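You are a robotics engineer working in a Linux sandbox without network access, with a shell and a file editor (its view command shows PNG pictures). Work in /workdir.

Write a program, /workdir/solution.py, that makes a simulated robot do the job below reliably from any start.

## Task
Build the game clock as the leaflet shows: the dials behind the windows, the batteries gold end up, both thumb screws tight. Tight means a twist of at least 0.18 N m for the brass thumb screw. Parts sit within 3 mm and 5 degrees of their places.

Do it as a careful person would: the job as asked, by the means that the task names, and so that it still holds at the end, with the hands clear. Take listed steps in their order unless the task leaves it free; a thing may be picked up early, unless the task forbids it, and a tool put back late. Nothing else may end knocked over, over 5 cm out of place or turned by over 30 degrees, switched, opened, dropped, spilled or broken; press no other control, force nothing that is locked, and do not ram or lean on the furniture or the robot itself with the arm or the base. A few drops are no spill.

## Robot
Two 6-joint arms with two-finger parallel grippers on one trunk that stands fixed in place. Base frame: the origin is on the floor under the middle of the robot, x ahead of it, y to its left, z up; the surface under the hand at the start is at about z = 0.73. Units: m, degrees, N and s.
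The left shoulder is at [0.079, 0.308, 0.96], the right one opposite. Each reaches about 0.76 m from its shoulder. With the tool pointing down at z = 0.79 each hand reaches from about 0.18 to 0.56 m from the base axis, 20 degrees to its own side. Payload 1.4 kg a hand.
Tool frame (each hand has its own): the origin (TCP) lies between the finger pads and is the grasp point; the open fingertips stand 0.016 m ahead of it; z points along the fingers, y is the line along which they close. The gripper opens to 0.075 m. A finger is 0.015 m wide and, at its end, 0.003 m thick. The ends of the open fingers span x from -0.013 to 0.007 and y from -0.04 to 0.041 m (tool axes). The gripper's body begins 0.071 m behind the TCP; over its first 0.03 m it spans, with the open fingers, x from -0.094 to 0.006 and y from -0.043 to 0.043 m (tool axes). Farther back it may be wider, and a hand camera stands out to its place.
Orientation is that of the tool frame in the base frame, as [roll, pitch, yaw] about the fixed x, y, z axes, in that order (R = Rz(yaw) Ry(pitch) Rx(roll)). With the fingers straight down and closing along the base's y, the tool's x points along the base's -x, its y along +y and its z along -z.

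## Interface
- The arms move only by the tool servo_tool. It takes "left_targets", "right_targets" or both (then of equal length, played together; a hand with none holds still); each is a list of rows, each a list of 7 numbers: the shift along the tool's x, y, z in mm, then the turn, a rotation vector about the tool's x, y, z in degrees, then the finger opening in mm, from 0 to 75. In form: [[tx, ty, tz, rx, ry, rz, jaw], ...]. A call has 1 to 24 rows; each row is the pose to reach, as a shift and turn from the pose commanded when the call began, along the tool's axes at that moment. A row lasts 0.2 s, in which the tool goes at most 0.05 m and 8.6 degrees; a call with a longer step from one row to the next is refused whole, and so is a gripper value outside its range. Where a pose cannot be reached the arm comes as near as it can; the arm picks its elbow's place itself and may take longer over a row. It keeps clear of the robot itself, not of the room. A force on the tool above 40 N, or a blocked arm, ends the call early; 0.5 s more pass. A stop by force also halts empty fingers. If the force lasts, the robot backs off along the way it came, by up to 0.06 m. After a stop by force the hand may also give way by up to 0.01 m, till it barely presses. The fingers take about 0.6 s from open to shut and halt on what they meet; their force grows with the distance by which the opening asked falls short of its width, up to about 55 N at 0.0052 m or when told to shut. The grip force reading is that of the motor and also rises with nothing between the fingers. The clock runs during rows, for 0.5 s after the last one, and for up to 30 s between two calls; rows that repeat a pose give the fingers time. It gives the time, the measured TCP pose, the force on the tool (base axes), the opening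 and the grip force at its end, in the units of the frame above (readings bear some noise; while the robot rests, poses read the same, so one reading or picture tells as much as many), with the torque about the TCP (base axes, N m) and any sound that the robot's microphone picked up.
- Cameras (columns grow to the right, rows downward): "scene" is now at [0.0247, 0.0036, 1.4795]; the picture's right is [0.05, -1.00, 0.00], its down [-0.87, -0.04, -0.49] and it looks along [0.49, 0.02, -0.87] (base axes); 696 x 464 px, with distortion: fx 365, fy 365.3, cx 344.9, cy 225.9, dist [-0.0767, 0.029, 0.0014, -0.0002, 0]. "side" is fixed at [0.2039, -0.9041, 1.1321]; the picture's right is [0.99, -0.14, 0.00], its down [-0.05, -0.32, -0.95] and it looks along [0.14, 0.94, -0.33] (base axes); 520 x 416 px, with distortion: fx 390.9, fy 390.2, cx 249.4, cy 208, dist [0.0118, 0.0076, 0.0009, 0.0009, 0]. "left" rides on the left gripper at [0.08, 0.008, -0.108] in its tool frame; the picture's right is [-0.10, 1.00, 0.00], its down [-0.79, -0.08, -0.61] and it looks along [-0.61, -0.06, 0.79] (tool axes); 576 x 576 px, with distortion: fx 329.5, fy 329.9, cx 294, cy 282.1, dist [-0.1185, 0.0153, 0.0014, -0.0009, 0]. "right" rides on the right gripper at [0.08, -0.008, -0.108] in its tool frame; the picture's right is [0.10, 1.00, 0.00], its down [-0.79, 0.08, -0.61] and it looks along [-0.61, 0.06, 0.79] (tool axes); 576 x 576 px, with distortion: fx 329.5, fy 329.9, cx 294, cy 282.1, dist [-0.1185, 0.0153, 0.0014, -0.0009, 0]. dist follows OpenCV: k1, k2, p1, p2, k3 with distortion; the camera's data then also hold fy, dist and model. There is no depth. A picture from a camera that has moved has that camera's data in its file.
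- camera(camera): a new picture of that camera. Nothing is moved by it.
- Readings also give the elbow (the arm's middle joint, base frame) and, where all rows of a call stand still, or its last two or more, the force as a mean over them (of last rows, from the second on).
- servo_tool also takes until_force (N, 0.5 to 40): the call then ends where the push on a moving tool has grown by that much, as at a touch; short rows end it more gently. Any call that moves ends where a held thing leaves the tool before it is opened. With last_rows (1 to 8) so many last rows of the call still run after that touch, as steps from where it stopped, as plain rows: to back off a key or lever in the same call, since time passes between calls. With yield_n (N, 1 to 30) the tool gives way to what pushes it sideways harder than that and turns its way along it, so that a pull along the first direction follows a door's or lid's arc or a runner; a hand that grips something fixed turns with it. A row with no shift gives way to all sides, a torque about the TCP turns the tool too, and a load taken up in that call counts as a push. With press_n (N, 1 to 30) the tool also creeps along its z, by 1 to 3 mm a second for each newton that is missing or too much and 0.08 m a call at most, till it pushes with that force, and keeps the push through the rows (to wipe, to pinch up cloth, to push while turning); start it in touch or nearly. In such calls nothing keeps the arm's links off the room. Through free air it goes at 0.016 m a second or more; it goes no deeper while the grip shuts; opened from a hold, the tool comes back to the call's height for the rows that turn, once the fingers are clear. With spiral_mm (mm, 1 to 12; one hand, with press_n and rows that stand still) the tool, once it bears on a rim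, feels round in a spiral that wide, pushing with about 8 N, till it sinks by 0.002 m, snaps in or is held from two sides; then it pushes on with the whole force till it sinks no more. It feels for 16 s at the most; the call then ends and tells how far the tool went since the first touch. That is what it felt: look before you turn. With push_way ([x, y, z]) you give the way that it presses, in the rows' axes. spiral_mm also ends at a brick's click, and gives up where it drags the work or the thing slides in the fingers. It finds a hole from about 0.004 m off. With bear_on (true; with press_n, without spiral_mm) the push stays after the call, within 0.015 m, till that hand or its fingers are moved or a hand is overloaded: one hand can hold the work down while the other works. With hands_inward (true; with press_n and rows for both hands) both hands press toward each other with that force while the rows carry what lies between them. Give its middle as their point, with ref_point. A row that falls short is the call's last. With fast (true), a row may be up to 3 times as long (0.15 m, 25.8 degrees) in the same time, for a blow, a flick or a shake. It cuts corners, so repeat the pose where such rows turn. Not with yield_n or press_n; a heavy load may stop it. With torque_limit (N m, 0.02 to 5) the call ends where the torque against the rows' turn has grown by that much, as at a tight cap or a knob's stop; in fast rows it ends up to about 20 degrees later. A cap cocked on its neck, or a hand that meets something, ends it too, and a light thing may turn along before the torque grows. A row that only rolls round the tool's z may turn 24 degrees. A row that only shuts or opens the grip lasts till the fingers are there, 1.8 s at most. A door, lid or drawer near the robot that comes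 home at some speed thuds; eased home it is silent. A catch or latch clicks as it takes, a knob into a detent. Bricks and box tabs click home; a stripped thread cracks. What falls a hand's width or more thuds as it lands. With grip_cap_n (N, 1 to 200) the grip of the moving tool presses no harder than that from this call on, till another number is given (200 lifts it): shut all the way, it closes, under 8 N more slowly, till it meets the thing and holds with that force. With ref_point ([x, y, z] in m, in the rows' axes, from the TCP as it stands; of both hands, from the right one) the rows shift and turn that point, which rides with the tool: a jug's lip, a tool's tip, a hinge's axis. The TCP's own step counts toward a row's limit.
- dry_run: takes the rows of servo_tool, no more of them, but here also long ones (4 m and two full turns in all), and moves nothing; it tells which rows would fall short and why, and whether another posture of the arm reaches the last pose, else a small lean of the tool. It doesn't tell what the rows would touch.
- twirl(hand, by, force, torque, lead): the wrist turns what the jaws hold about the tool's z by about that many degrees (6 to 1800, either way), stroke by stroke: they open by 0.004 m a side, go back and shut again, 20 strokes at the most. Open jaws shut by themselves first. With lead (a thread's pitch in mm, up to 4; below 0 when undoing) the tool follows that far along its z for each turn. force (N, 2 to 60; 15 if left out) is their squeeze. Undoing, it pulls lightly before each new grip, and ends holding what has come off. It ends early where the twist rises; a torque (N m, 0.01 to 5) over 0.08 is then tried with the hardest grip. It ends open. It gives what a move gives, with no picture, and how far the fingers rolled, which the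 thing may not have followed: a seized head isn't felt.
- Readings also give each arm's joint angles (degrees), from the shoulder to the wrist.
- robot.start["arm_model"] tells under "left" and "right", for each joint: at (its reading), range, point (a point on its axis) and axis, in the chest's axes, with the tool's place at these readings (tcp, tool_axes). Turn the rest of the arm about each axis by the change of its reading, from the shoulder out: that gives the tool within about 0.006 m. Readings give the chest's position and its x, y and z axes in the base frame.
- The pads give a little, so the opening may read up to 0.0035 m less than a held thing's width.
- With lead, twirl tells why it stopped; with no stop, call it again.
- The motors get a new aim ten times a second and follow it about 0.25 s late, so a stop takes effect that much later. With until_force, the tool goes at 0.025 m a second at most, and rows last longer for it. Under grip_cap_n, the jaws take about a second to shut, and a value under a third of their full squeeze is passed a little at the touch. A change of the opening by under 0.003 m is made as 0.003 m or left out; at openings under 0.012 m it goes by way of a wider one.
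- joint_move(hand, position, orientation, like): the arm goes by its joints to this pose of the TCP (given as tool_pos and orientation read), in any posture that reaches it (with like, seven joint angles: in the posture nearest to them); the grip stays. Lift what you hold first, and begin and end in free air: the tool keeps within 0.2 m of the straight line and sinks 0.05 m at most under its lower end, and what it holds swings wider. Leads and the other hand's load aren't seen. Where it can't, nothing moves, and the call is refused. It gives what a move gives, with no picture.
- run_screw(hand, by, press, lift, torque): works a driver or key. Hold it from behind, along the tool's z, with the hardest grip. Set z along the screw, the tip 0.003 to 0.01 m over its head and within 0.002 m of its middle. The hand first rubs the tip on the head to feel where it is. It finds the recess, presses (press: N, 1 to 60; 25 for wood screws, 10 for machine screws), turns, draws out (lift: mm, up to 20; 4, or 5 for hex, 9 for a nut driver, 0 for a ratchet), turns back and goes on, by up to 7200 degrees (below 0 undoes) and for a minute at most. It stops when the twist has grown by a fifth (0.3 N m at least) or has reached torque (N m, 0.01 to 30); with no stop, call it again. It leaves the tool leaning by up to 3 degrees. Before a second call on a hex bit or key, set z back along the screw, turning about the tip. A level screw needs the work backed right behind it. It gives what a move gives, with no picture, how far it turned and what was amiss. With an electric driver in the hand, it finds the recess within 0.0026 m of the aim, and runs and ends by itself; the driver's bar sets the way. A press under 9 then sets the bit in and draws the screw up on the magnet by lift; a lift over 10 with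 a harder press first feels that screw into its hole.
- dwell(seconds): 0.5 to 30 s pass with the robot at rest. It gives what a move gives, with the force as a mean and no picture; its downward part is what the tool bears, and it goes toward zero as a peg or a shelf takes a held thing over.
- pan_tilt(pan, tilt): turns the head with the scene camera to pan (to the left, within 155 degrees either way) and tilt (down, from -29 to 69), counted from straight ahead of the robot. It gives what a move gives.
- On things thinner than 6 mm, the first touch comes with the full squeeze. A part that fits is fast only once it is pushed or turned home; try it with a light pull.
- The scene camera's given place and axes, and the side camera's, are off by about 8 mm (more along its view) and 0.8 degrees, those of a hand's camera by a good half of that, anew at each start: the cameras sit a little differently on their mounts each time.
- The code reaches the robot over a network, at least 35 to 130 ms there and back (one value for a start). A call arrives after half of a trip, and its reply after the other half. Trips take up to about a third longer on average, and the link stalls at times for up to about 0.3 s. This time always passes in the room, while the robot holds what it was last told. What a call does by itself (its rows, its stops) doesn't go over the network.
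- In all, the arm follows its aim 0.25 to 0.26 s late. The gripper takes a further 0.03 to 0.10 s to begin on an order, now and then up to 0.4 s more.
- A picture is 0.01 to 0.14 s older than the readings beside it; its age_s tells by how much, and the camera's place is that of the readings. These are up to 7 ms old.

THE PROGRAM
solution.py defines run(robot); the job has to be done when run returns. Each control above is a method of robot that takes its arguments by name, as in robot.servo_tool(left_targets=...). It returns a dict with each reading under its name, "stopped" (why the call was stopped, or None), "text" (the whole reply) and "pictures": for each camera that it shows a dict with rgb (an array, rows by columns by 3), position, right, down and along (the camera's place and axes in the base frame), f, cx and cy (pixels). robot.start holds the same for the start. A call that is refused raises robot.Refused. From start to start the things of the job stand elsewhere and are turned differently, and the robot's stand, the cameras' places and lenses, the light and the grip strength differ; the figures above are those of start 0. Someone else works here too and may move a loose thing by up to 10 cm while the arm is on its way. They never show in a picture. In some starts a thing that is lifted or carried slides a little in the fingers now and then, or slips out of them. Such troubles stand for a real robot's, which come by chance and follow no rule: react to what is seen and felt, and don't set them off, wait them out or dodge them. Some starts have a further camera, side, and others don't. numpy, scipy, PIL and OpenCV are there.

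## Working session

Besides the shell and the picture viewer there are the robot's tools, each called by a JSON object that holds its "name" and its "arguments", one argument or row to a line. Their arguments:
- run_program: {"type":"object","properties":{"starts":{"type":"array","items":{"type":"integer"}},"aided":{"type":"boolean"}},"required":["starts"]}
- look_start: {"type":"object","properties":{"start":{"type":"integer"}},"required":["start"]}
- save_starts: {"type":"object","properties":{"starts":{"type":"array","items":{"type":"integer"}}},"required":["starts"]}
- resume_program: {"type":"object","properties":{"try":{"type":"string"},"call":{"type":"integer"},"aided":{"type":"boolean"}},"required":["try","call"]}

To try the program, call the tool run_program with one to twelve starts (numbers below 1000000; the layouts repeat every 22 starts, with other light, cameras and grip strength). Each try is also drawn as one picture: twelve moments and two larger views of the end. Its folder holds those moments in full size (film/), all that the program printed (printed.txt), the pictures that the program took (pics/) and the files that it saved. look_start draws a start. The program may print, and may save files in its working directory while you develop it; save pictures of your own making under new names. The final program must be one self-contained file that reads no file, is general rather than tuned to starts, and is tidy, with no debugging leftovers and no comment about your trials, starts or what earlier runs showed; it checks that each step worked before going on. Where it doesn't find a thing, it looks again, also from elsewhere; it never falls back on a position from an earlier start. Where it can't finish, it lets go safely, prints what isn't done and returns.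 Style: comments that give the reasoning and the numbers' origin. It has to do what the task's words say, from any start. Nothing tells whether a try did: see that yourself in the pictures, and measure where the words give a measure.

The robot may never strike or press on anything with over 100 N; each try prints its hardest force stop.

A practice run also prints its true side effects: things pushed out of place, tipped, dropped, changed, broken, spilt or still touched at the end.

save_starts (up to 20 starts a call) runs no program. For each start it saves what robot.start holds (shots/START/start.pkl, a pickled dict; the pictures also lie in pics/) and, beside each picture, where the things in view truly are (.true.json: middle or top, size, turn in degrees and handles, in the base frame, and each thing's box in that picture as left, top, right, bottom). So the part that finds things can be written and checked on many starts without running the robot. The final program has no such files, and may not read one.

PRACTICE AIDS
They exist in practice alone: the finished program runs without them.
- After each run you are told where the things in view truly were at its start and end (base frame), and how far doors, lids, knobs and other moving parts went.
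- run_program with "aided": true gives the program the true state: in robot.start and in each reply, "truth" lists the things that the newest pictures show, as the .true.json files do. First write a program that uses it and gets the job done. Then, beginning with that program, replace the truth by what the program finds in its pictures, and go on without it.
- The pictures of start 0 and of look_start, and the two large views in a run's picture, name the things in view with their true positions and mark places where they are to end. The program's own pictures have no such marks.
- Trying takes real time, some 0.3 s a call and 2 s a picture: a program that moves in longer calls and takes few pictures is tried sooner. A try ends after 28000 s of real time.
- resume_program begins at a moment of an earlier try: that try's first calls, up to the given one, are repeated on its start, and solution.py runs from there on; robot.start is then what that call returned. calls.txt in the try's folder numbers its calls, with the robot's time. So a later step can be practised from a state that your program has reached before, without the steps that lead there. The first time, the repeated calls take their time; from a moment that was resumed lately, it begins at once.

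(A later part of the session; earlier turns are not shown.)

```bash
cd /workdir; wc -l solution.py; tail -30 solution.py; grep -n "DEV\|pickle\|open(" solution.py | head
```

```text
3228 solution.py
        tool, height = hand.arm.tool(), apply(thing.pose(), thing.shape.body)[:, 2].min() - TABLE
        path = hand.straight(tool, shifted(tool, -height * Z))
        if (free := np.cumprod(hand.clearance(path, carried=hand.burden()) > 0).sum()):
            hand.follow(path[:free], free=False)
        self.world.forget(thing)
        hand.load = 0
        hand.grip(hand.arm.width + NARROW)
        hand.rise(0.1)

    def finish(self):
        """Puts down what is held, takes the hands clear and says how things stand."""
        for way in [self.set_down] * 4 + [self.abandon]:
            for hand in self.hands:
                if hand.held():
                    self.attempt(lambda: way(hand.held()))
        for hand in sorted(self.hands, key=lambda hand: hand is not self.active):
            self.active = hand
            self.attempt(hand.park)
        undone = [f"the {seat.kind} is not in" for seat in self.todo()]
        undone += ["a screw is not tight" for seat in self.seats[-2:] if seat.thing and seat.twist < Twirl.NEEDED]
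        undone += ["the pane's holder is not back in its place"] * (self.home is not None)
        twists = " and ".join(f"{seat.twist:.2f}" for seat in self.seats[-2:])
        print("Not done: " + "; ".join(undone) if undone else f"The clock is built; its screws took over {twists} N m.")


def run(robot):
    builder = Builder(robot)
    builder.attempt(builder.survey)
    builder.build()
    builder.finish()
```

{"name": "run_program", "arguments": {
  "starts": [242,243,244,245,246,247,248,249,250,251,252,253]
}}

```text
start 242: the program ran to its end; ended at 1232 s after 620 calls; force stops 0; side effects: none; picture: runs/058_start242/film.png
truly, at the start (base frame, m): wooden clock case middle [0.52, -0.025, 0.782], turned -93.0 degrees; clear dial pane middle [0.498, 0.262, 0.778], turned -110.0 degrees; clock movement middle [0.393, 0.336, 0.768], turned -1.0 degrees; blue battery middle [0.491, 0.139, 0.755], turned 164.0 degrees; black clock plunger middle [0.336, 0.451, 0.75], turned -176.0 degrees; clock movement middle [0.55, -0.243, 0.768], turned 63.0 degrees; blue battery middle [0.243, -0.35, 0.755], turned -173.0 degrees; white clock plunger middle [0.35, -0.141, 0.75], turned 53.0 degrees; orange rocker bar middle [0.277, 0.116, 0.734], turned 38.0 degrees; wooden clock top middle [0.661, -0.282, 0.745], turned -98.0 degrees; brass thumb screw middle [0.382, 0.117, 0.739], turned -160.0 degrees; brass thumb screw middle [0.427, -0.243, 0.739], turned -70.0 degrees; small parts holder middle [0.31, 0.27, 0.741], turned -90.0 degrees; small parts holder middle [0.31, -0.33, 0.741], turned -90.0 degrees; rocker rest middle [0.345, -0.03, 0.736], turned -90.0 degrees; pane holder middle [0.498, 0.261, 0.74], turned -110.0 degrees
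truly, at the end (base frame, m): wooden clock case middle [0.443, -0.035, 0.782], turned -77.0 degrees; clear dial pane middle [0.416, -0.041, 0.785], turned 103.0 degrees; clock movement middle [0.423, 0.005, 0.784], turned -78.0 degrees; blue battery middle [0.453, 0.011, 0.801], turned 148.0 degrees; black clock plunger middle [0.434, 0.007, 0.85], turned 91.0 degrees; clock movement middle [0.443, -0.079, 0.784], turned -78.0 degrees; blue battery middle [0.471, -0.073, 0.801], turned -58.0 degrees; white clock plunger middle [0.452, -0.077, 0.85], turned -24.0 degrees; orange rocker bar middle [0.443, -0.035, 0.826], turned 102.0 degrees; wooden clock top middle [0.443, -0.035, 0.843], turned -77.0 degrees; brass thumb screw middle [0.423, 0.058, 0.841], turned 171.0 degrees; brass thumb screw middle [0.464, -0.127, 0.841], turned -174.0 degrees; small parts holder middle [0.31, -0.33, 0.741], turned -90.0 degrees; small parts holder middle [0.31, 0.27, 0.741], turned -90.0 degrees; pane holder middle [0.497, 0.262, 0.74], turned -110.0 degrees
The clock is built; its screws took over 0.22 and 0.24 N m.

start 243: the program ran to its end; ended at 866 s after 347 calls; force stops 0; side effects: none; picture: runs/058_start243/film.png
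truly, at the start (base frame, m): wooden clock case middle [0.631, -0.053, 0.782], turned -97.0 degrees; clear dial pane middle [0.535, 0.236, 0.778], turned -95.0 degrees; clock movement middle [0.46, 0.304, 0.768], turned -105.0 degrees; blue battery middle [0.471, 0.049, 0.755], turned -71.0 degrees; black clock plunger middle [0.447, 0.503, 0.75], turned 54.0 degrees; clock movement middle [0.439, -0.462, 0.768], turned 77.0 degrees; blue battery middle [0.348, -0.138, 0.755], turned -77.0 degrees; white clock plunger middle [0.491, -0.012, 0.75], turned -121.0 degrees; orange rocker bar middle [0.54, -0.303, 0.734], turned -114.0 degrees; wooden clock top middle [0.669, -0.347, 0.745], turned -92.0 degrees; brass thumb screw middle [0.326, 0.119, 0.739], turned 149.0 degrees; brass thumb screw middle [0.4, -0.156, 0.739], turned -175.0 degrees; small parts holder middle [0.36, -0.33, 0.741], turned -90.0 degrees; small parts holder middle [0.36, 0.27, 0.741], turned -90.0 degrees; rocker rest middle [0.395, -0.03, 0.736], turned -90.0 degrees; pane holder middle [0.536, 0.236, 0.74], turned -95.0 degrees
truly, at the end (base frame, m): wooden clock case middle [0.319, 0.041, 0.782], turned -90.0 degrees; clear dial pane middle [0.291, 0.04, 0.785], turned -90.0 degrees; clock movement middle [0.495, 0.289, 0.758], turned -94.0 degrees; blue battery middle [0.471, 0.049, 0.755], turned -71.0 degrees; black clock plunger middle [0.447, 0.503, 0.75], turned 54.0 degrees; clock movement middle [0.309, 0.083, 0.784], turned -90.0 degrees; blue battery middle [0.348, -0.138, 0.755], turned -77.0 degrees; white clock plunger middle [0.491, -0.012, 0.75], turned -121.0 degrees; orange rocker bar middle [0.54, -0.303, 0.734], turned -114.0 degrees; wooden clock top middle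 [0.669, -0.347, 0.745], turned -92.0 degrees; brass thumb screw middle [0.355, 0.478, 0.739], turned 142.0 degrees; brass thumb screw middle [0.4, -0.156, 0.739], turned -175.0 degrees; small parts holder middle [0.36, 0.27, 0.741], turned -90.0 degrees; small parts holder middle [0.36, -0.33, 0.741], turned -90.0 degrees
Trouble: the right arm was stopped: stopped in row 13 (right hand): the held thing left the tool; the commanded pose is now the measured one.
The case was dropped.
Trouble: the left arm was stopped: stopped in row 12 (left hand): the held thing left the tool; the commanded pose is now the measured one.
The movement was dropped.
Trouble: the right arm was stopped: stopped in row 7 (right hand): the held thing left the tool; the commanded pose is now the measured one.
The movement was dropped.
Trouble: there is no way to bring the movement to its place.
Trouble: there is no way to bring the movement to its place.
Trouble: there is no way to bring the movement to its place.
Trouble: there is no way to bring the movement to its place.
Trouble: there is no way to bring the movement to its place.
Trouble: there is no way to bring the movement to its place.
Trouble: there is no way to bring the movement to its place.
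Trouble: there is no way to bring the movement to its place.
Trouble: there is no way to bring the movement to its place.
Trouble: there is no way to bring the movement to its place.
Trouble: there is no way to bring the movement to its place.
Giving up on choosing its place.
Not done: the movement is not in; the rocker is not in; the battery is not in; the battery is not in; the top is not in; the black plunger is not in; the white plunger is not in; the screw is not in; the screw is not in

start 244: the program ran to its end; ended at 1487 s after 715 calls; force stops 0; side effects: none; picture: runs/058_start244/film.png
truly, at the start (base frame, m): wooden clock case middle [0.491, -0.005, 0.782], turned 82.0 degrees; clear dial pane middle [0.597, 0.231, 0.778], turned -98.0 degrees; clock movement middle [0.432, 0.211, 0.768], turned 138.0 degrees; blue battery middle [0.411, 0.299, 0.755], turned -49.0 degrees; black clock plunger middle [0.28, 0.056, 0.75], turned -44.0 degrees; clock movement middle [0.594, -0.107, 0.768], turned -137.0 degrees; blue battery middle [0.358, 0.193, 0.755], turned 47.0 degrees; white clock plunger middle [0.429, -0.163, 0.75], turned 105.0 degrees; orange rocker bar middle [0.348, -0.117, 0.734], turned -144.0 degrees; wooden clock top middle [0.502, -0.321, 0.745], turned -92.0 degrees; brass thumb screw middle [0.4, 0.387, 0.739], turned -77.0 degrees; brass thumb screw middle [0.363, -0.334, 0.739], turned -150.0 degrees; small parts holder middle [0.31, -0.28, 0.741], turned -90.0 degrees; rocker rest middle [0.345, 0.02, 0.736], turned -90.0 degrees; small parts holder middle [0.31, 0.32, 0.741], turned -90.0 degrees
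truly, at the end (base frame, m): wooden clock case middle [0.313, -0.078, 0.782], turned -178.0 degrees; clear dial pane middle [0.312, -0.049, 0.785], turned -178.0 degrees; clock movement middle [0.356, -0.064, 0.784], turned -178.0 degrees; blue battery middle [0.357, -0.096, 0.801], turned -130.0 degrees; black clock plunger middle [0.355, -0.077, 0.85], turned -133.0 degrees; clock movement middle [0.27, -0.067, 0.784], turned -178.0 degrees; blue battery middle [0.271, -0.099, 0.801], turned -99.0 degrees; white clock plunger middle [0.27, -0.08, 0.85], turned 117.0 degrees; orange rocker bar middle [0.313, -0.077, 0.826], turned -177.0 degrees; wooden clock top middle [0.313, -0.078, 0.843], turned 2.0 degrees; brass thumb screw middle [0.408, -0.075, 0.841], turned 150.0 degrees; brass thumb screw middle [0.218, -0.08, 0.841], turned -76.0 degrees; small parts holder middle [0.31, -0.28, 0.741], turned -90.0 degrees; small parts holder middle [0.31, 0.32, 0.741], turned -90.0 degrees
Trouble: the left arm was stopped: stopped in row 7 (left hand): the held thing left the tool; the commanded pose is now the measured one.
The case was dropped.
Trouble: the case is not where it was.
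The clock is built; its screws took over 0.22 and 0.23 N m.

start 245: the program ran to its end; ended at 1514 s after 766 calls; force stops 0; side effects: none; picture: runs/058_start245/film.png
truly, at the start (base frame, m): wooden clock case middle [0.508, 0.263, 0.782], turned -171.0 degrees; clear dial pane middle [0.525, 0.548, 0.778], turned -84.0 degrees; clock movement middle [0.214, 0.256, 0.768], turned 139.0 degrees; blue battery middle [0.263, 0.435, 0.755], turned 70.0 degrees; black clock plunger middle [0.364, 0.335, 0.75], turned 86.0 degrees; clock movement middle [0.314, -0.222, 0.768], turned -97.0 degrees; blue battery middle [0.364, 0.251, 0.755], turned -81.0 degrees; white clock plunger middle [0.213, 0.031, 0.75], turned -130.0 degrees; orange rocker bar middle [0.282, 0.126, 0.734], turned -109.0 degrees; wooden clock top middle [0.502, 0.055, 0.745], turned 52.0 degrees; brass thumb screw middle [0.343, 0.517, 0.739], turned -139.0 degrees; brass thumb screw middle [0.347, 0.009, 0.739], turned 133.0 degrees; small parts holder middle [0.26, -0.03, 0.741], turned -90.0 degrees; rocker rest middle [0.295, 0.27, 0.736], turned -90.0 degrees; small parts holder middle [0.26, 0.57, 0.741], turned -90.0 degrees; pane holder middle [0.526, 0.548, 0.74], turned -84.0 degrees
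truly, at the end (base frame, m): wooden clock case middle [0.457, 0.281, 0.782], turned 78.0 degrees; clear dial pane middle [0.485, 0.276, 0.785], turned -102.0 degrees; clock movement middle [0.477, 0.321, 0.784], turned 78.0 degrees; blue battery middle [0.429, 0.243, 0.801], turned -11.0 degrees; black clock plunger middle [0.448, 0.238, 0.85], turned 67.0 degrees; clock movement middle [0.459, 0.237, 0.784], turned 78.0 degrees; blue battery middle [0.446, 0.327, 0.801], turned -154.0 degrees; white clock plunger middle [0.465, 0.323, 0.85], turned -54.0 degrees; orange rocker bar middle [0.457, 0.281, 0.826], turned 78.0 degrees; wooden clock top middle [0.456, 0.281, 0.843], turned -102.0 degrees; brass thumb screw middle [0.437, 0.188, 0.841], turned 115.0 degrees; brass thumb screw middle [0.476, 0.374, 0.841], turned 152.0 degrees; small parts holder middle [0.26, 0.57, 0.741], turned -90.0 degrees; rocker rest middle [0.295, 0.27, 0.736], turned -90.0 degrees
Trouble: the left arm was stopped: out of reach.
Trouble: the movement does not go in.
Trouble: the rocker lies otherwise than it seemed.
Trouble: the left arm was stopped: out of reach.
Trouble: the left arm was stopped: out of reach.
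Trouble: the left arm was stopped: out of reach.
Trouble: the screw lies otherwise than it seemed.
The clock is built; its screws took over 0.30 and 0.30 N m.

start 246: the program ran to its end; ended at 1199 s after 608 calls; force stops 0; side effects: none; picture: runs/058_start246/film.png
truly, at the start (base frame, m): wooden clock case middle [0.49, 0.108, 0.782], turned -91.0 degrees; clear dial pane middle [0.512, 0.359, 0.778], turned -95.0 degrees; clock movement middle [0.32, 0.229, 0.768], turned -27.0 degrees; blue battery middle [0.249, 0.305, 0.755], turned -123.0 degrees; black clock plunger middle [0.581, 0.224, 0.75], turned -90.0 degrees; clock movement middle [0.589, -0.026, 0.768], turned -131.0 degrees; blue battery middle [0.56, 0.104, 0.755], turned -31.0 degrees; white clock plunger middle [0.401, -0.19, 0.75], turned 169.0 degrees; orange rocker bar middle [0.277, 0.084, 0.734], turned 117.0 degrees; wooden clock top middle [0.509, -0.229, 0.745], turned -90.0 degrees; brass thumb screw middle [0.405, 0.265, 0.739], turned 79.0 degrees; brass thumb screw middle [0.605, -0.164, 0.739], turned -30.0 degrees; small parts holder middle [0.31, 0.37, 0.741], turned -90.0 degrees; rocker rest middle [0.345, 0.07, 0.736], turned -90.0 degrees; small parts holder middle [0.31, -0.23, 0.741], turned -90.0 degrees; pane holder middle [0.513, 0.359, 0.74], turned -95.0 degrees
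truly, at the end (base frame, m): wooden clock case middle [0.341, -0.054, 0.782], turned 179.0 degrees; clear dial pane middle [0.341, -0.026, 0.785], turned 179.0 degrees; clock movement middle [0.384, -0.043, 0.784], turned 179.0 degrees; blue battery middle [0.384, -0.074, 0.801], turned -121.0 degrees; black clock plunger middle [0.384, -0.055, 0.85], turned 174.0 degrees; clock movement middle [0.298, -0.042, 0.784], turned 180.0 degrees; blue battery middle [0.298, -0.073, 0.801], turned -123.0 degrees; white clock plunger middle [0.298, -0.054, 0.85], turned -98.0 degrees; orange rocker bar middle [0.341, -0.054, 0.826], turned -1.0 degrees; wooden clock top middle [0.341, -0.055, 0.843], turned 179.0 degrees; brass thumb screw middle [0.436, -0.056, 0.841], turned 72.0 degrees; brass thumb screw middle [0.246, -0.053, 0.841], turned -117.0 degrees; small parts holder middle [0.31, 0.37, 0.741], turned -90.0 degrees; small parts holder middle [0.31, -0.23, 0.741], turned -90.0 degrees
The clock is built; its screws took over 0.27 and 0.22 N m.

start 247: the program ran to its end; ended at 1473 s after 681 calls; force stops 0; side effects: none; picture: runs/058_start247/film.png
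truly, at the start (base frame, m): wooden clock case middle [0.561, 0.127, 0.782], turned 104.0 degrees; clear dial pane middle [0.623, 0.365, 0.778], turned -92.0 degrees; clock movement middle [0.433, 0.594, 0.768], turned -3.0 degrees; blue battery middle [0.505, 0.269, 0.755], turned -180.0 degrees; black clock plunger middle [0.56, 0.307, 0.75], turned 124.0 degrees; clock movement middle [0.503, -0.136, 0.768], turned -43.0 degrees; blue battery middle [0.458, -0.235, 0.755], turned 179.0 degrees; white clock plunger middle [0.354, -0.03, 0.75], turned 41.0 degrees; orange rocker bar middle [0.405, 0.26, 0.734], turned -40.0 degrees; wooden clock top middle [0.731, -0.146, 0.745], turned 91.0 degrees; brass thumb screw middle [0.358, 0.397, 0.739], turned -100.0 degrees; brass thumb screw middle [0.365, -0.165, 0.739], turned -76.0 degrees; small parts holder middle [0.41, -0.18, 0.741], turned -90.0 degrees; rocker rest middle [0.445, 0.12, 0.736], turned -90.0 degrees; small parts holder middle [0.41, 0.42, 0.741], turned -90.0 degrees
truly, at the end (base frame, m): wooden clock case middle [0.372, 0.135, 0.782], turned -91.0 degrees; clear dial pane middle [0.344, 0.135, 0.785], turned 89.0 degrees; clock movement middle [0.362, 0.178, 0.784], turned -91.0 degrees; blue battery middle [0.392, 0.177, 0.801], turned -161.0 degrees; black clock plunger middle [0.372, 0.178, 0.85], turned 81.0 degrees; clock movement middle [0.36, 0.092, 0.784], turned -91.0 degrees; blue battery middle [0.391, 0.092, 0.801], turned -171.0 degrees; white clock plunger middle [0.371, 0.092, 0.85], turned 161.0 degrees; orange rocker bar middle [0.372, 0.135, 0.826], turned -90.0 degrees; wooden clock top middle [0.372, 0.135, 0.843], turned 89.0 degrees; brass thumb screw middle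 [0.371, 0.04, 0.841], turned 178.0 degrees; brass thumb screw middle [0.373, 0.23, 0.841], turned -142.0 degrees; small parts holder middle [0.41, 0.42, 0.741], turned -90.0 degrees; small parts holder middle [0.41, -0.18, 0.741], turned -90.0 degrees
Trouble: the place for the case is no longer free.
Trouble: the black plunger is not where it was.
Trouble: the left arm was stopped: out of reach.
Trouble: the pane lies otherwise than it seemed.
Trouble: the pane lies otherwise than it seemed.
Trouble: the top can't be made out from above it.
Trouble: the screw lies otherwise than it seemed.
The clock is built; its screws took over 0.22 and 0.30 N m.

start 248: the program ran to its end; ended at 1290 s after 662 calls; force stops 0; side effects: none; picture: runs/058_start248/film.png
truly, at the start (base frame, m): wooden clock case middle [0.54, 0.12, 0.782], turned -91.0 degrees; clear dial pane middle [0.467, 0.401, 0.778], turned -86.0 degrees; clock movement middle [0.635, 0.216, 0.768], turned -99.0 degrees; blue battery middle [0.475, 0.064, 0.759], turned -97.0 degrees; black clock plunger middle [0.316, 0.214, 0.75], turned -179.0 degrees; clock movement middle [0.47, -0.116, 0.768], turned 113.0 degrees; blue battery middle [0.548, -0.29, 0.755], turned 50.0 degrees; white clock plunger middle [0.34, -0.372, 0.75], turned 6.0 degrees; orange rocker bar middle [0.375, 0.032, 0.734], turned -53.0 degrees; wooden clock top middle [0.622, -0.158, 0.745], turned -139.0 degrees; brass thumb screw middle [0.488, 0.273, 0.739], turned 36.0 degrees; brass thumb screw middle [0.479, -0.017, 0.739], turned 18.0 degrees; small parts holder middle [0.36, -0.18, 0.741], turned -90.0 degrees; rocker rest middle [0.463, 0.062, 0.736], turned -89.0 degrees; small parts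 holder middle [0.36, 0.42, 0.741], turned -90.0 degrees; pane holder middle [0.468, 0.401, 0.74], turned -86.0 degrees
truly, at the end (base frame, m): wooden clock case middle [0.321, 0.021, 0.782], turned -89.0 degrees; clear dial pane middle [0.293, 0.02, 0.785], turned 91.0 degrees; clock movement middle [0.31, -0.023, 0.784], turned -89.0 degrees; blue battery middle [0.34, 0.064, 0.801], turned -157.0 degrees; black clock plunger middle [0.32, 0.064, 0.85], turned 145.0 degrees; clock movement middle [0.308, 0.063, 0.784], turned -89.0 degrees; blue battery middle [0.341, -0.022, 0.801], turned 28.0 degrees; white clock plunger middle [0.322, -0.022, 0.85], turned 11.0 degrees; orange rocker bar middle [0.321, 0.021, 0.826], turned -89.0 degrees; wooden clock top middle [0.321, 0.021, 0.843], turned -89.0 degrees; brass thumb screw middle [0.319, 0.116, 0.841], turned 24.0 degrees; brass thumb screw middle [0.323, -0.074, 0.841], turned -77.0 degrees; small parts holder middle [0.36, 0.42, 0.741], turned -90.0 degrees; small parts holder middle [0.36, -0.18, 0.741], turned -90.0 degrees; pane holder middle [0.467, 0.401, 0.74], turned -86.0 degrees
The clock is built; its screws took over 0.21 and 0.27 N m.

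start 249: the program ran to its end; ended at 1830 s after 895 calls; force stops 0; side effects: none; picture: runs/058_start249/film.png
truly, at the start (base frame, m): wooden clock case middle [0.502, -0.073, 0.782], turned 88.0 degrees; clear dial pane middle [0.601, 0.165, 0.778], turned -100.0 degrees; clock movement middle [0.502, 0.143, 0.768], turned -144.0 degrees; blue battery middle [0.5, 0.205, 0.755], turned 158.0 degrees; black clock plunger middle [0.249, 0.252, 0.75], turned 102.0 degrees; clock movement middle [0.417, -0.492, 0.768], turned -155.0 degrees; blue battery middle [0.325, -0.211, 0.755], turned -165.0 degrees; white clock plunger middle [0.553, -0.225, 0.75], turned -8.0 degrees; orange rocker bar middle [0.38, -0.021, 0.744], turned -8.0 degrees; wooden clock top middle [0.558, -0.342, 0.745], turned 17.0 degrees; brass thumb screw middle [0.296, 0.046, 0.739], turned 63.0 degrees; brass thumb screw middle [0.372, -0.261, 0.739], turned -131.0 degrees; rocker rest middle [0.374, 0.028, 0.736], turned -75.0 degrees; small parts holder middle [0.31, 0.22, 0.741], turned -90.0 degrees; small parts holder middle [0.31, -0.38, 0.741], turned -90.0 degrees; pane holder middle [0.601, 0.165, 0.74], turned -100.0 degrees
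truly, at the end (base frame, m): wooden clock case middle [0.358, -0.113, 0.782], turned -178.0 degrees; clear dial pane middle [0.356, -0.085, 0.785], turned 2.0 degrees; clock movement middle [0.314, -0.103, 0.784], turned -178.0 degrees; blue battery middle [0.315, -0.134, 0.801], turned 164.0 degrees; black clock plunger middle [0.401, -0.112, 0.85], turned 26.0 degrees; clock movement middle [0.4, -0.1, 0.784], turned -178.0 degrees; blue battery middle [0.401, -0.132, 0.801], turned -7.0 degrees; white clock plunger middle [0.315, -0.115, 0.85], turned 96.0 degrees; orange rocker bar middle [0.358, -0.113, 0.826], turned 3.0 degrees; wooden clock top middle [0.358, -0.113, 0.843], turned 2.0 degrees; brass thumb screw middle [0.453, -0.11, 0.841], turned 131.0 degrees; brass thumb screw middle [0.263, -0.116, 0.841], turned -99.0 degrees; small parts holder middle [0.31, -0.38, 0.741], turned -90.0 degrees; small parts holder middle [0.31, 0.22, 0.741], turned -90.0 degrees
Trouble: the rocker is not where it was.
Trouble: the screw does not go in.
Trouble: the screw does not go in.
The clock is built; its screws took over 0.29 and 0.25 N m.

start 250: the program ran to its end; ended at 1305 s after 647 calls; force stops 0; side effects: none; picture: runs/058_start250/film.png
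truly, at the start (base frame, m): wooden clock case middle [0.511, 0.194, 0.782], turned 122.0 degrees; clear dial pane middle [0.528, 0.43, 0.778], turned -87.0 degrees; clock movement middle [0.364, 0.641, 0.768], turned 87.0 degrees; blue battery middle [0.215, 0.395, 0.755], turned -110.0 degrees; black clock plunger middle [0.355, 0.554, 0.75], turned 90.0 degrees; clock movement middle [0.478, -0.291, 0.768], turned -49.0 degrees; blue battery middle [0.215, -0.172, 0.755], turned -66.0 degrees; white clock plunger middle [0.433, -0.055, 0.75], turned 79.0 degrees; orange rocker bar middle [0.329, 0.005, 0.734], turned -18.0 degrees; wooden clock top middle [0.522, -0.08, 0.745], turned -84.0 degrees; brass thumb screw middle [0.37, 0.309, 0.739], turned 111.0 degrees; brass thumb screw middle [0.232, -0.106, 0.739], turned 103.0 degrees; rocker rest middle [0.295, 0.17, 0.736], turned -90.0 degrees; small parts holder middle [0.27, -0.16, 0.741], turned -87.0 degrees; small parts holder middle [0.26, 0.47, 0.741], turned -90.0 degrees; pane holder middle [0.529, 0.43, 0.74], turned -87.0 degrees
truly, at the end (base frame, m): wooden clock case middle [0.413, 0.167, 0.782], turned 61.0 degrees; clear dial pane middle [0.437, 0.153, 0.785], turned -119.0 degrees; clock movement middle [0.4, 0.125, 0.784], turned 61.0 degrees; blue battery middle [0.375, 0.139, 0.801], turned -67.0 degrees; black clock plunger middle [0.391, 0.13, 0.85], turned 55.0 degrees; clock movement middle [0.442, 0.199, 0.784], turned 61.0 degrees; blue battery middle [0.417, 0.214, 0.801], turned 50.0 degrees; white clock plunger middle [0.434, 0.205, 0.85], turned 86.0 degrees; orange rocker bar middle [0.413, 0.168, 0.826], turned -119.0 degrees; wooden clock top middle [0.412, 0.168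, 0.843], turned -119.0 degrees; brass thumb screw middle [0.459, 0.25, 0.841], turned 85.0 degrees; brass thumb screw middle [0.366, 0.084, 0.841], turned 162.0 degrees; small parts holder middle [0.26, 0.47, 0.741], turned -90.0 degrees; small parts holder middle [0.27, -0.16, 0.741], turned -87.0 degrees; rocker rest middle [0.295, 0.17, 0.736], turned -90.0 degrees
Trouble: the pane is not where it was.
The clock is built; its screws took over 0.22 and 0.24 N m.

start 251: the program ran to its end; ended at 1613 s after 792 calls; force stops 0; side effects: none; picture: runs/058_start251/film.png
truly, at the start (base frame, m): wooden clock case middle [0.621, 0.017, 0.782], turned -72.0 degrees; clear dial pane middle [0.666, 0.276, 0.778], turned -99.0 degrees; clock movement middle [0.352, 0.2, 0.768], turned 4.0 degrees; blue battery middle [0.469, 0.069, 0.755], turned -21.0 degrees; black clock plunger middle [0.521, 0.443, 0.75], turned -26.0 degrees; clock movement middle [0.328, -0.132, 0.768], turned -90.0 degrees; blue battery middle [0.472, -0.247, 0.755], turned 83.0 degrees; white clock plunger middle [0.659, -0.227, 0.75], turned -143.0 degrees; orange rocker bar middle [0.47, -0.1, 0.734], turned -99.0 degrees; wooden clock top middle [0.572, -0.222, 0.745], turned -88.0 degrees; brass thumb screw middle [0.506, 0.195, 0.739], turned -159.0 degrees; brass thumb screw middle [0.489, -0.348, 0.739], turned 49.0 degrees; small parts holder middle [0.36, -0.28, 0.741], turned -90.0 degrees; small parts holder middle [0.463, 0.412, 0.741], turned -122.0 degrees; rocker rest middle [0.395, 0.02, 0.736], turned -90.0 degrees
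truly, at the end (base frame, m): wooden clock case middle [0.319, -0.037, 0.782], turned -89.0 degrees; clear dial pane middle [0.291, -0.038, 0.785], turned 91.0 degrees; clock movement middle [0.309, -0.081, 0.784], turned -89.0 degrees; blue battery middle [0.338, 0.006, 0.801], turned -26.0 degrees; black clock plunger middle [0.319, 0.005, 0.85], turned -156.0 degrees; clock movement middle [0.307, 0.005, 0.784], turned -89.0 degrees; blue battery middle [0.339, -0.08, 0.801], turned 10.0 degrees; white clock plunger middle [0.32, -0.081, 0.85], turned -130.0 degrees; orange rocker bar middle [0.319, -0.037, 0.826], turned -90.0 degrees; wooden clock top middle [0.32, -0.038, 0.843], turned 91.0 degrees; brass thumb screw middle [0.32, -0.132, 0.841], turned 97.0 degrees; brass thumb screw middle [0.318, 0.058, 0.841], turned -166.0 degrees; small parts holder middle [0.36, -0.28, 0.741], turned -90.0 degrees; small parts holder middle [0.463, 0.412, 0.741], turned -122.0 degrees
Trouble: the case can't be made out from above it.
Trouble: the case is not where it was.
Trouble: the pane does not go in.
Trouble: the rocker is not where it was.
Trouble: the case is not where it was.
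The clock is built; its screws took over 0.22 and 0.22 N m.

start 252: the program ran to its end; ended at 1285 s after 629 calls; force stops 0; side effects: none; picture: runs/058_start252/film.png
truly, at the start (base frame, m): wooden clock case middle [0.553, -0.079, 0.782], turned -101.0 degrees; clear dial pane middle [0.552, 0.215, 0.778], turned -86.0 degrees; clock movement middle [0.46, 0.247, 0.768], turned -37.0 degrees; blue battery middle [0.449, 0.32, 0.755], turned 82.0 degrees; black clock plunger middle [0.257, -0.156, 0.75], turned -70.0 degrees; clock movement middle [0.624, -0.325, 0.768], turned 0.0 degrees; blue battery middle [0.339, -0.185, 0.755], turned 167.0 degrees; white clock plunger middle [0.316, -0.268, 0.75], turned 30.0 degrees; orange rocker bar middle [0.455, 0.084, 0.734], turned 71.0 degrees; wooden clock top middle [0.496, -0.326, 0.745], turned -93.0 degrees; brass thumb screw middle [0.427, -0.025, 0.739], turned 18.0 degrees; brass thumb screw middle [0.417, -0.331, 0.739], turned 4.0 degrees; rocker rest middle [0.345, -0.08, 0.736], turned -90.0 degrees; small parts holder middle [0.31, 0.22, 0.741], turned -90.0 degrees; small parts holder middle [0.31, -0.38, 0.741], turned -90.0 degrees; pane holder middle [0.553, 0.215, 0.74], turned -86.0 degrees
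truly, at the end (base frame, m): wooden clock case middle [0.341, 0.067, 0.782], turned 44.0 degrees; clear dial pane middle [0.36, 0.046, 0.785], turned 44.0 degrees; clock movement middle [0.317, 0.029, 0.784], turned 44.0 degrees; blue battery middle [0.297, 0.052, 0.801], turned 61.0 degrees; black clock plunger middle [0.31, 0.038, 0.85], turned 159.0 degrees; clock movement middle [0.379, 0.089, 0.784], turned 44.0 degrees; blue battery middle [0.359, 0.111, 0.801], turned -171.0 degrees; white clock plunger middle [0.372, 0.097, 0.85], turned 48.0 degrees; orange rocker bar middle [0.341, 0.067, 0.826], turned 45.0 degrees; wooden clock top middle [0.341, 0.068, 0.843], turned 44.0 degrees; brass thumb screw middle [0.41, 0.133, 0.841], turned 51.0 degrees; brass thumb screw middle [0.273, 0.001, 0.841], turned -94.0 degrees; small parts holder middle [0.31, -0.38, 0.741], turned -90.0 degrees; small parts holder middle [0.31, 0.22, 0.741], turned -90.0 degrees
The clock is built; its screws took over 0.24 and 0.33 N m.

start 253: the program ran to its end; ended at 970 s after 528 calls; force stops 0; side effects: none; picture: runs/058_start253/film.png
truly, at the start (base frame, m): wooden clock case middle [0.576, 0.162, 0.782], turned -130.0 degrees; clear dial pane middle [0.622, 0.407, 0.778], turned -103.0 degrees; clock movement middle [0.377, 0.665, 0.768], turned -170.0 degrees; blue battery middle [0.52, 0.318, 0.755], turned -1.0 degrees; black clock plunger middle [0.489, 0.384, 0.75], turned -111.0 degrees; clock movement middle [0.452, -0.156, 0.768], turned 87.0 degrees; blue battery middle [0.537, -0.245, 0.755], turned -115.0 degrees; white clock plunger middle [0.422, 0.102, 0.75], turned 151.0 degrees; orange rocker bar middle [0.357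, 0.279, 0.739], turned -155.0 degrees; wooden clock top middle [0.589, -0.064, 0.745], turned 132.0 degrees; brass thumb screw middle [0.479, 0.46, 0.739], turned -105.0 degrees; brass thumb screw middle [0.428, -0.075, 0.739], turned -36.0 degrees; small parts holder middle [0.36, -0.13, 0.741], turned -90.0 degrees; small parts holder middle [0.36, 0.47, 0.741], turned -90.0 degrees; rocker rest middle [0.378, 0.313, 0.736], turned -61.0 degrees
truly, at the end (base frame, m): wooden clock case middle [0.346, 0.079, 0.782], turned 90.0 degrees; clear dial pane middle [0.374, 0.079, 0.785], turned 90.0 degrees; clock movement middle [0.356, 0.122, 0.784], turned 89.0 degrees; blue battery middle [0.52, 0.318, 0.755], turned -1.0 degrees; black clock plunger middle [0.489, 0.384, 0.75], turned -111.0 degrees; clock movement middle [0.357, 0.036, 0.784], turned 90.0 degrees; blue battery middle [0.537, -0.245, 0.755], turned -115.0 degrees; white clock plunger middle [0.422, 0.102, 0.75], turned 151.0 degrees; orange rocker bar middle [0.41, 0.68, 0.736], turned -179.0 degrees; wooden clock top middle [0.589, -0.064, 0.745], turned 132.0 degrees; brass thumb screw middle [0.479, 0.46, 0.739], turned -105.0 degrees; brass thumb screw middle [0.428, -0.075, 0.739], turned -36.0 degrees; small parts holder middle [0.36, 0.47, 0.741], turned -90.0 degrees; rocker rest middle [0.378, 0.313, 0.736], turned -61.0 degrees; small parts holder middle [0.36, -0.13, 0.741], turned -90.0 degrees
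Giving up on the rocker (part 4).
Not done: the rocker is not in; the battery is not in; the battery is not in; the top is not in; the black plunger is not in; the white plunger is not in; the screw is not in; the screw is not in
```

```bash
cd /workdir; ls runs/058_start253 runs/058_start253/pics | head -30; ls runs/058_start253/pics | wc -l; tail -60 runs/058_start253/calls.txt | cut -c1-220
```

```text
runs/058_start253:
calls.txt
film
film.png
pics
printed.txt
solution.py

runs/058_start253/pics:
000_left.json
000_left.png
000_right.json
000_right.png
000_scene.json
000_scene.png
000_side.json
000_side.png
005_left.json
005_left.png
007_right.json
007_right.png
015_left.json
015_left.png
019_left.json
019_left.png
023_left.json
023_left.png
027_left.json
027_left.png
036_right.json
288
469 854.5 s joint_move
470 854.5 s camera
471 856.8 s servo_tool
472 857.5 s joint_move
473 857.6 s camera
474 859.6 s servo_tool
475 859.6 s camera
476 861.6 s servo_tool
477 862.8 s servo_tool
478 865.6 s servo_tool
479 865.6 s camera
480 871.1 s servo_tool
481 871.9 s joint_move
482 872.0 s camera
483 874.3 s servo_tool
484 876.4 s servo_tool
485 877.8 s servo_tool
486 880.8 s servo_tool
487 880.8 s camera
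488 886.7 s servo_tool
489 889.2 s servo_tool
490 890.0 s joint_move
491 890.0 s camera
492 896.5 s servo_tool
493 902.0 s servo_tool
494 904.3 s servo_tool
495 905.1 s joint_move
496 905.1 s camera
497 907.5 s servo_tool
498 908.2 s joint_move
499 908.3 s camera
500 910.4 s servo_tool
501 910.5 s camera
502 912.3 s servo_tool
503 913.5 s servo_tool
504 914.8 s servo_tool
505 916.0 s servo_tool
506 919.0 s servo_tool
507 919.0 s camera
508 924.6 s servo_tool
509 925.4 s joint_move
510 925.4 s camera
511 927.5 s servo_tool
512 929.7 s servo_tool
513 930.8 s servo_tool
514 933.8 s servo_tool
515 933.9 s camera
516 938.4 s servo_tool
517 939.2 s joint_move
518 939.2 s camera
519 950.6 s servo_tool
520 954.2 s servo_tool
521 955.0 s joint_move
522 955.0 s camera
523 958.6 s servo_tool
524 962.2 s servo_tool
525 964.1 s servo_tool
526 964.2 s camera
527 968.8 s servo_tool
528 969.5 s joint_move
```

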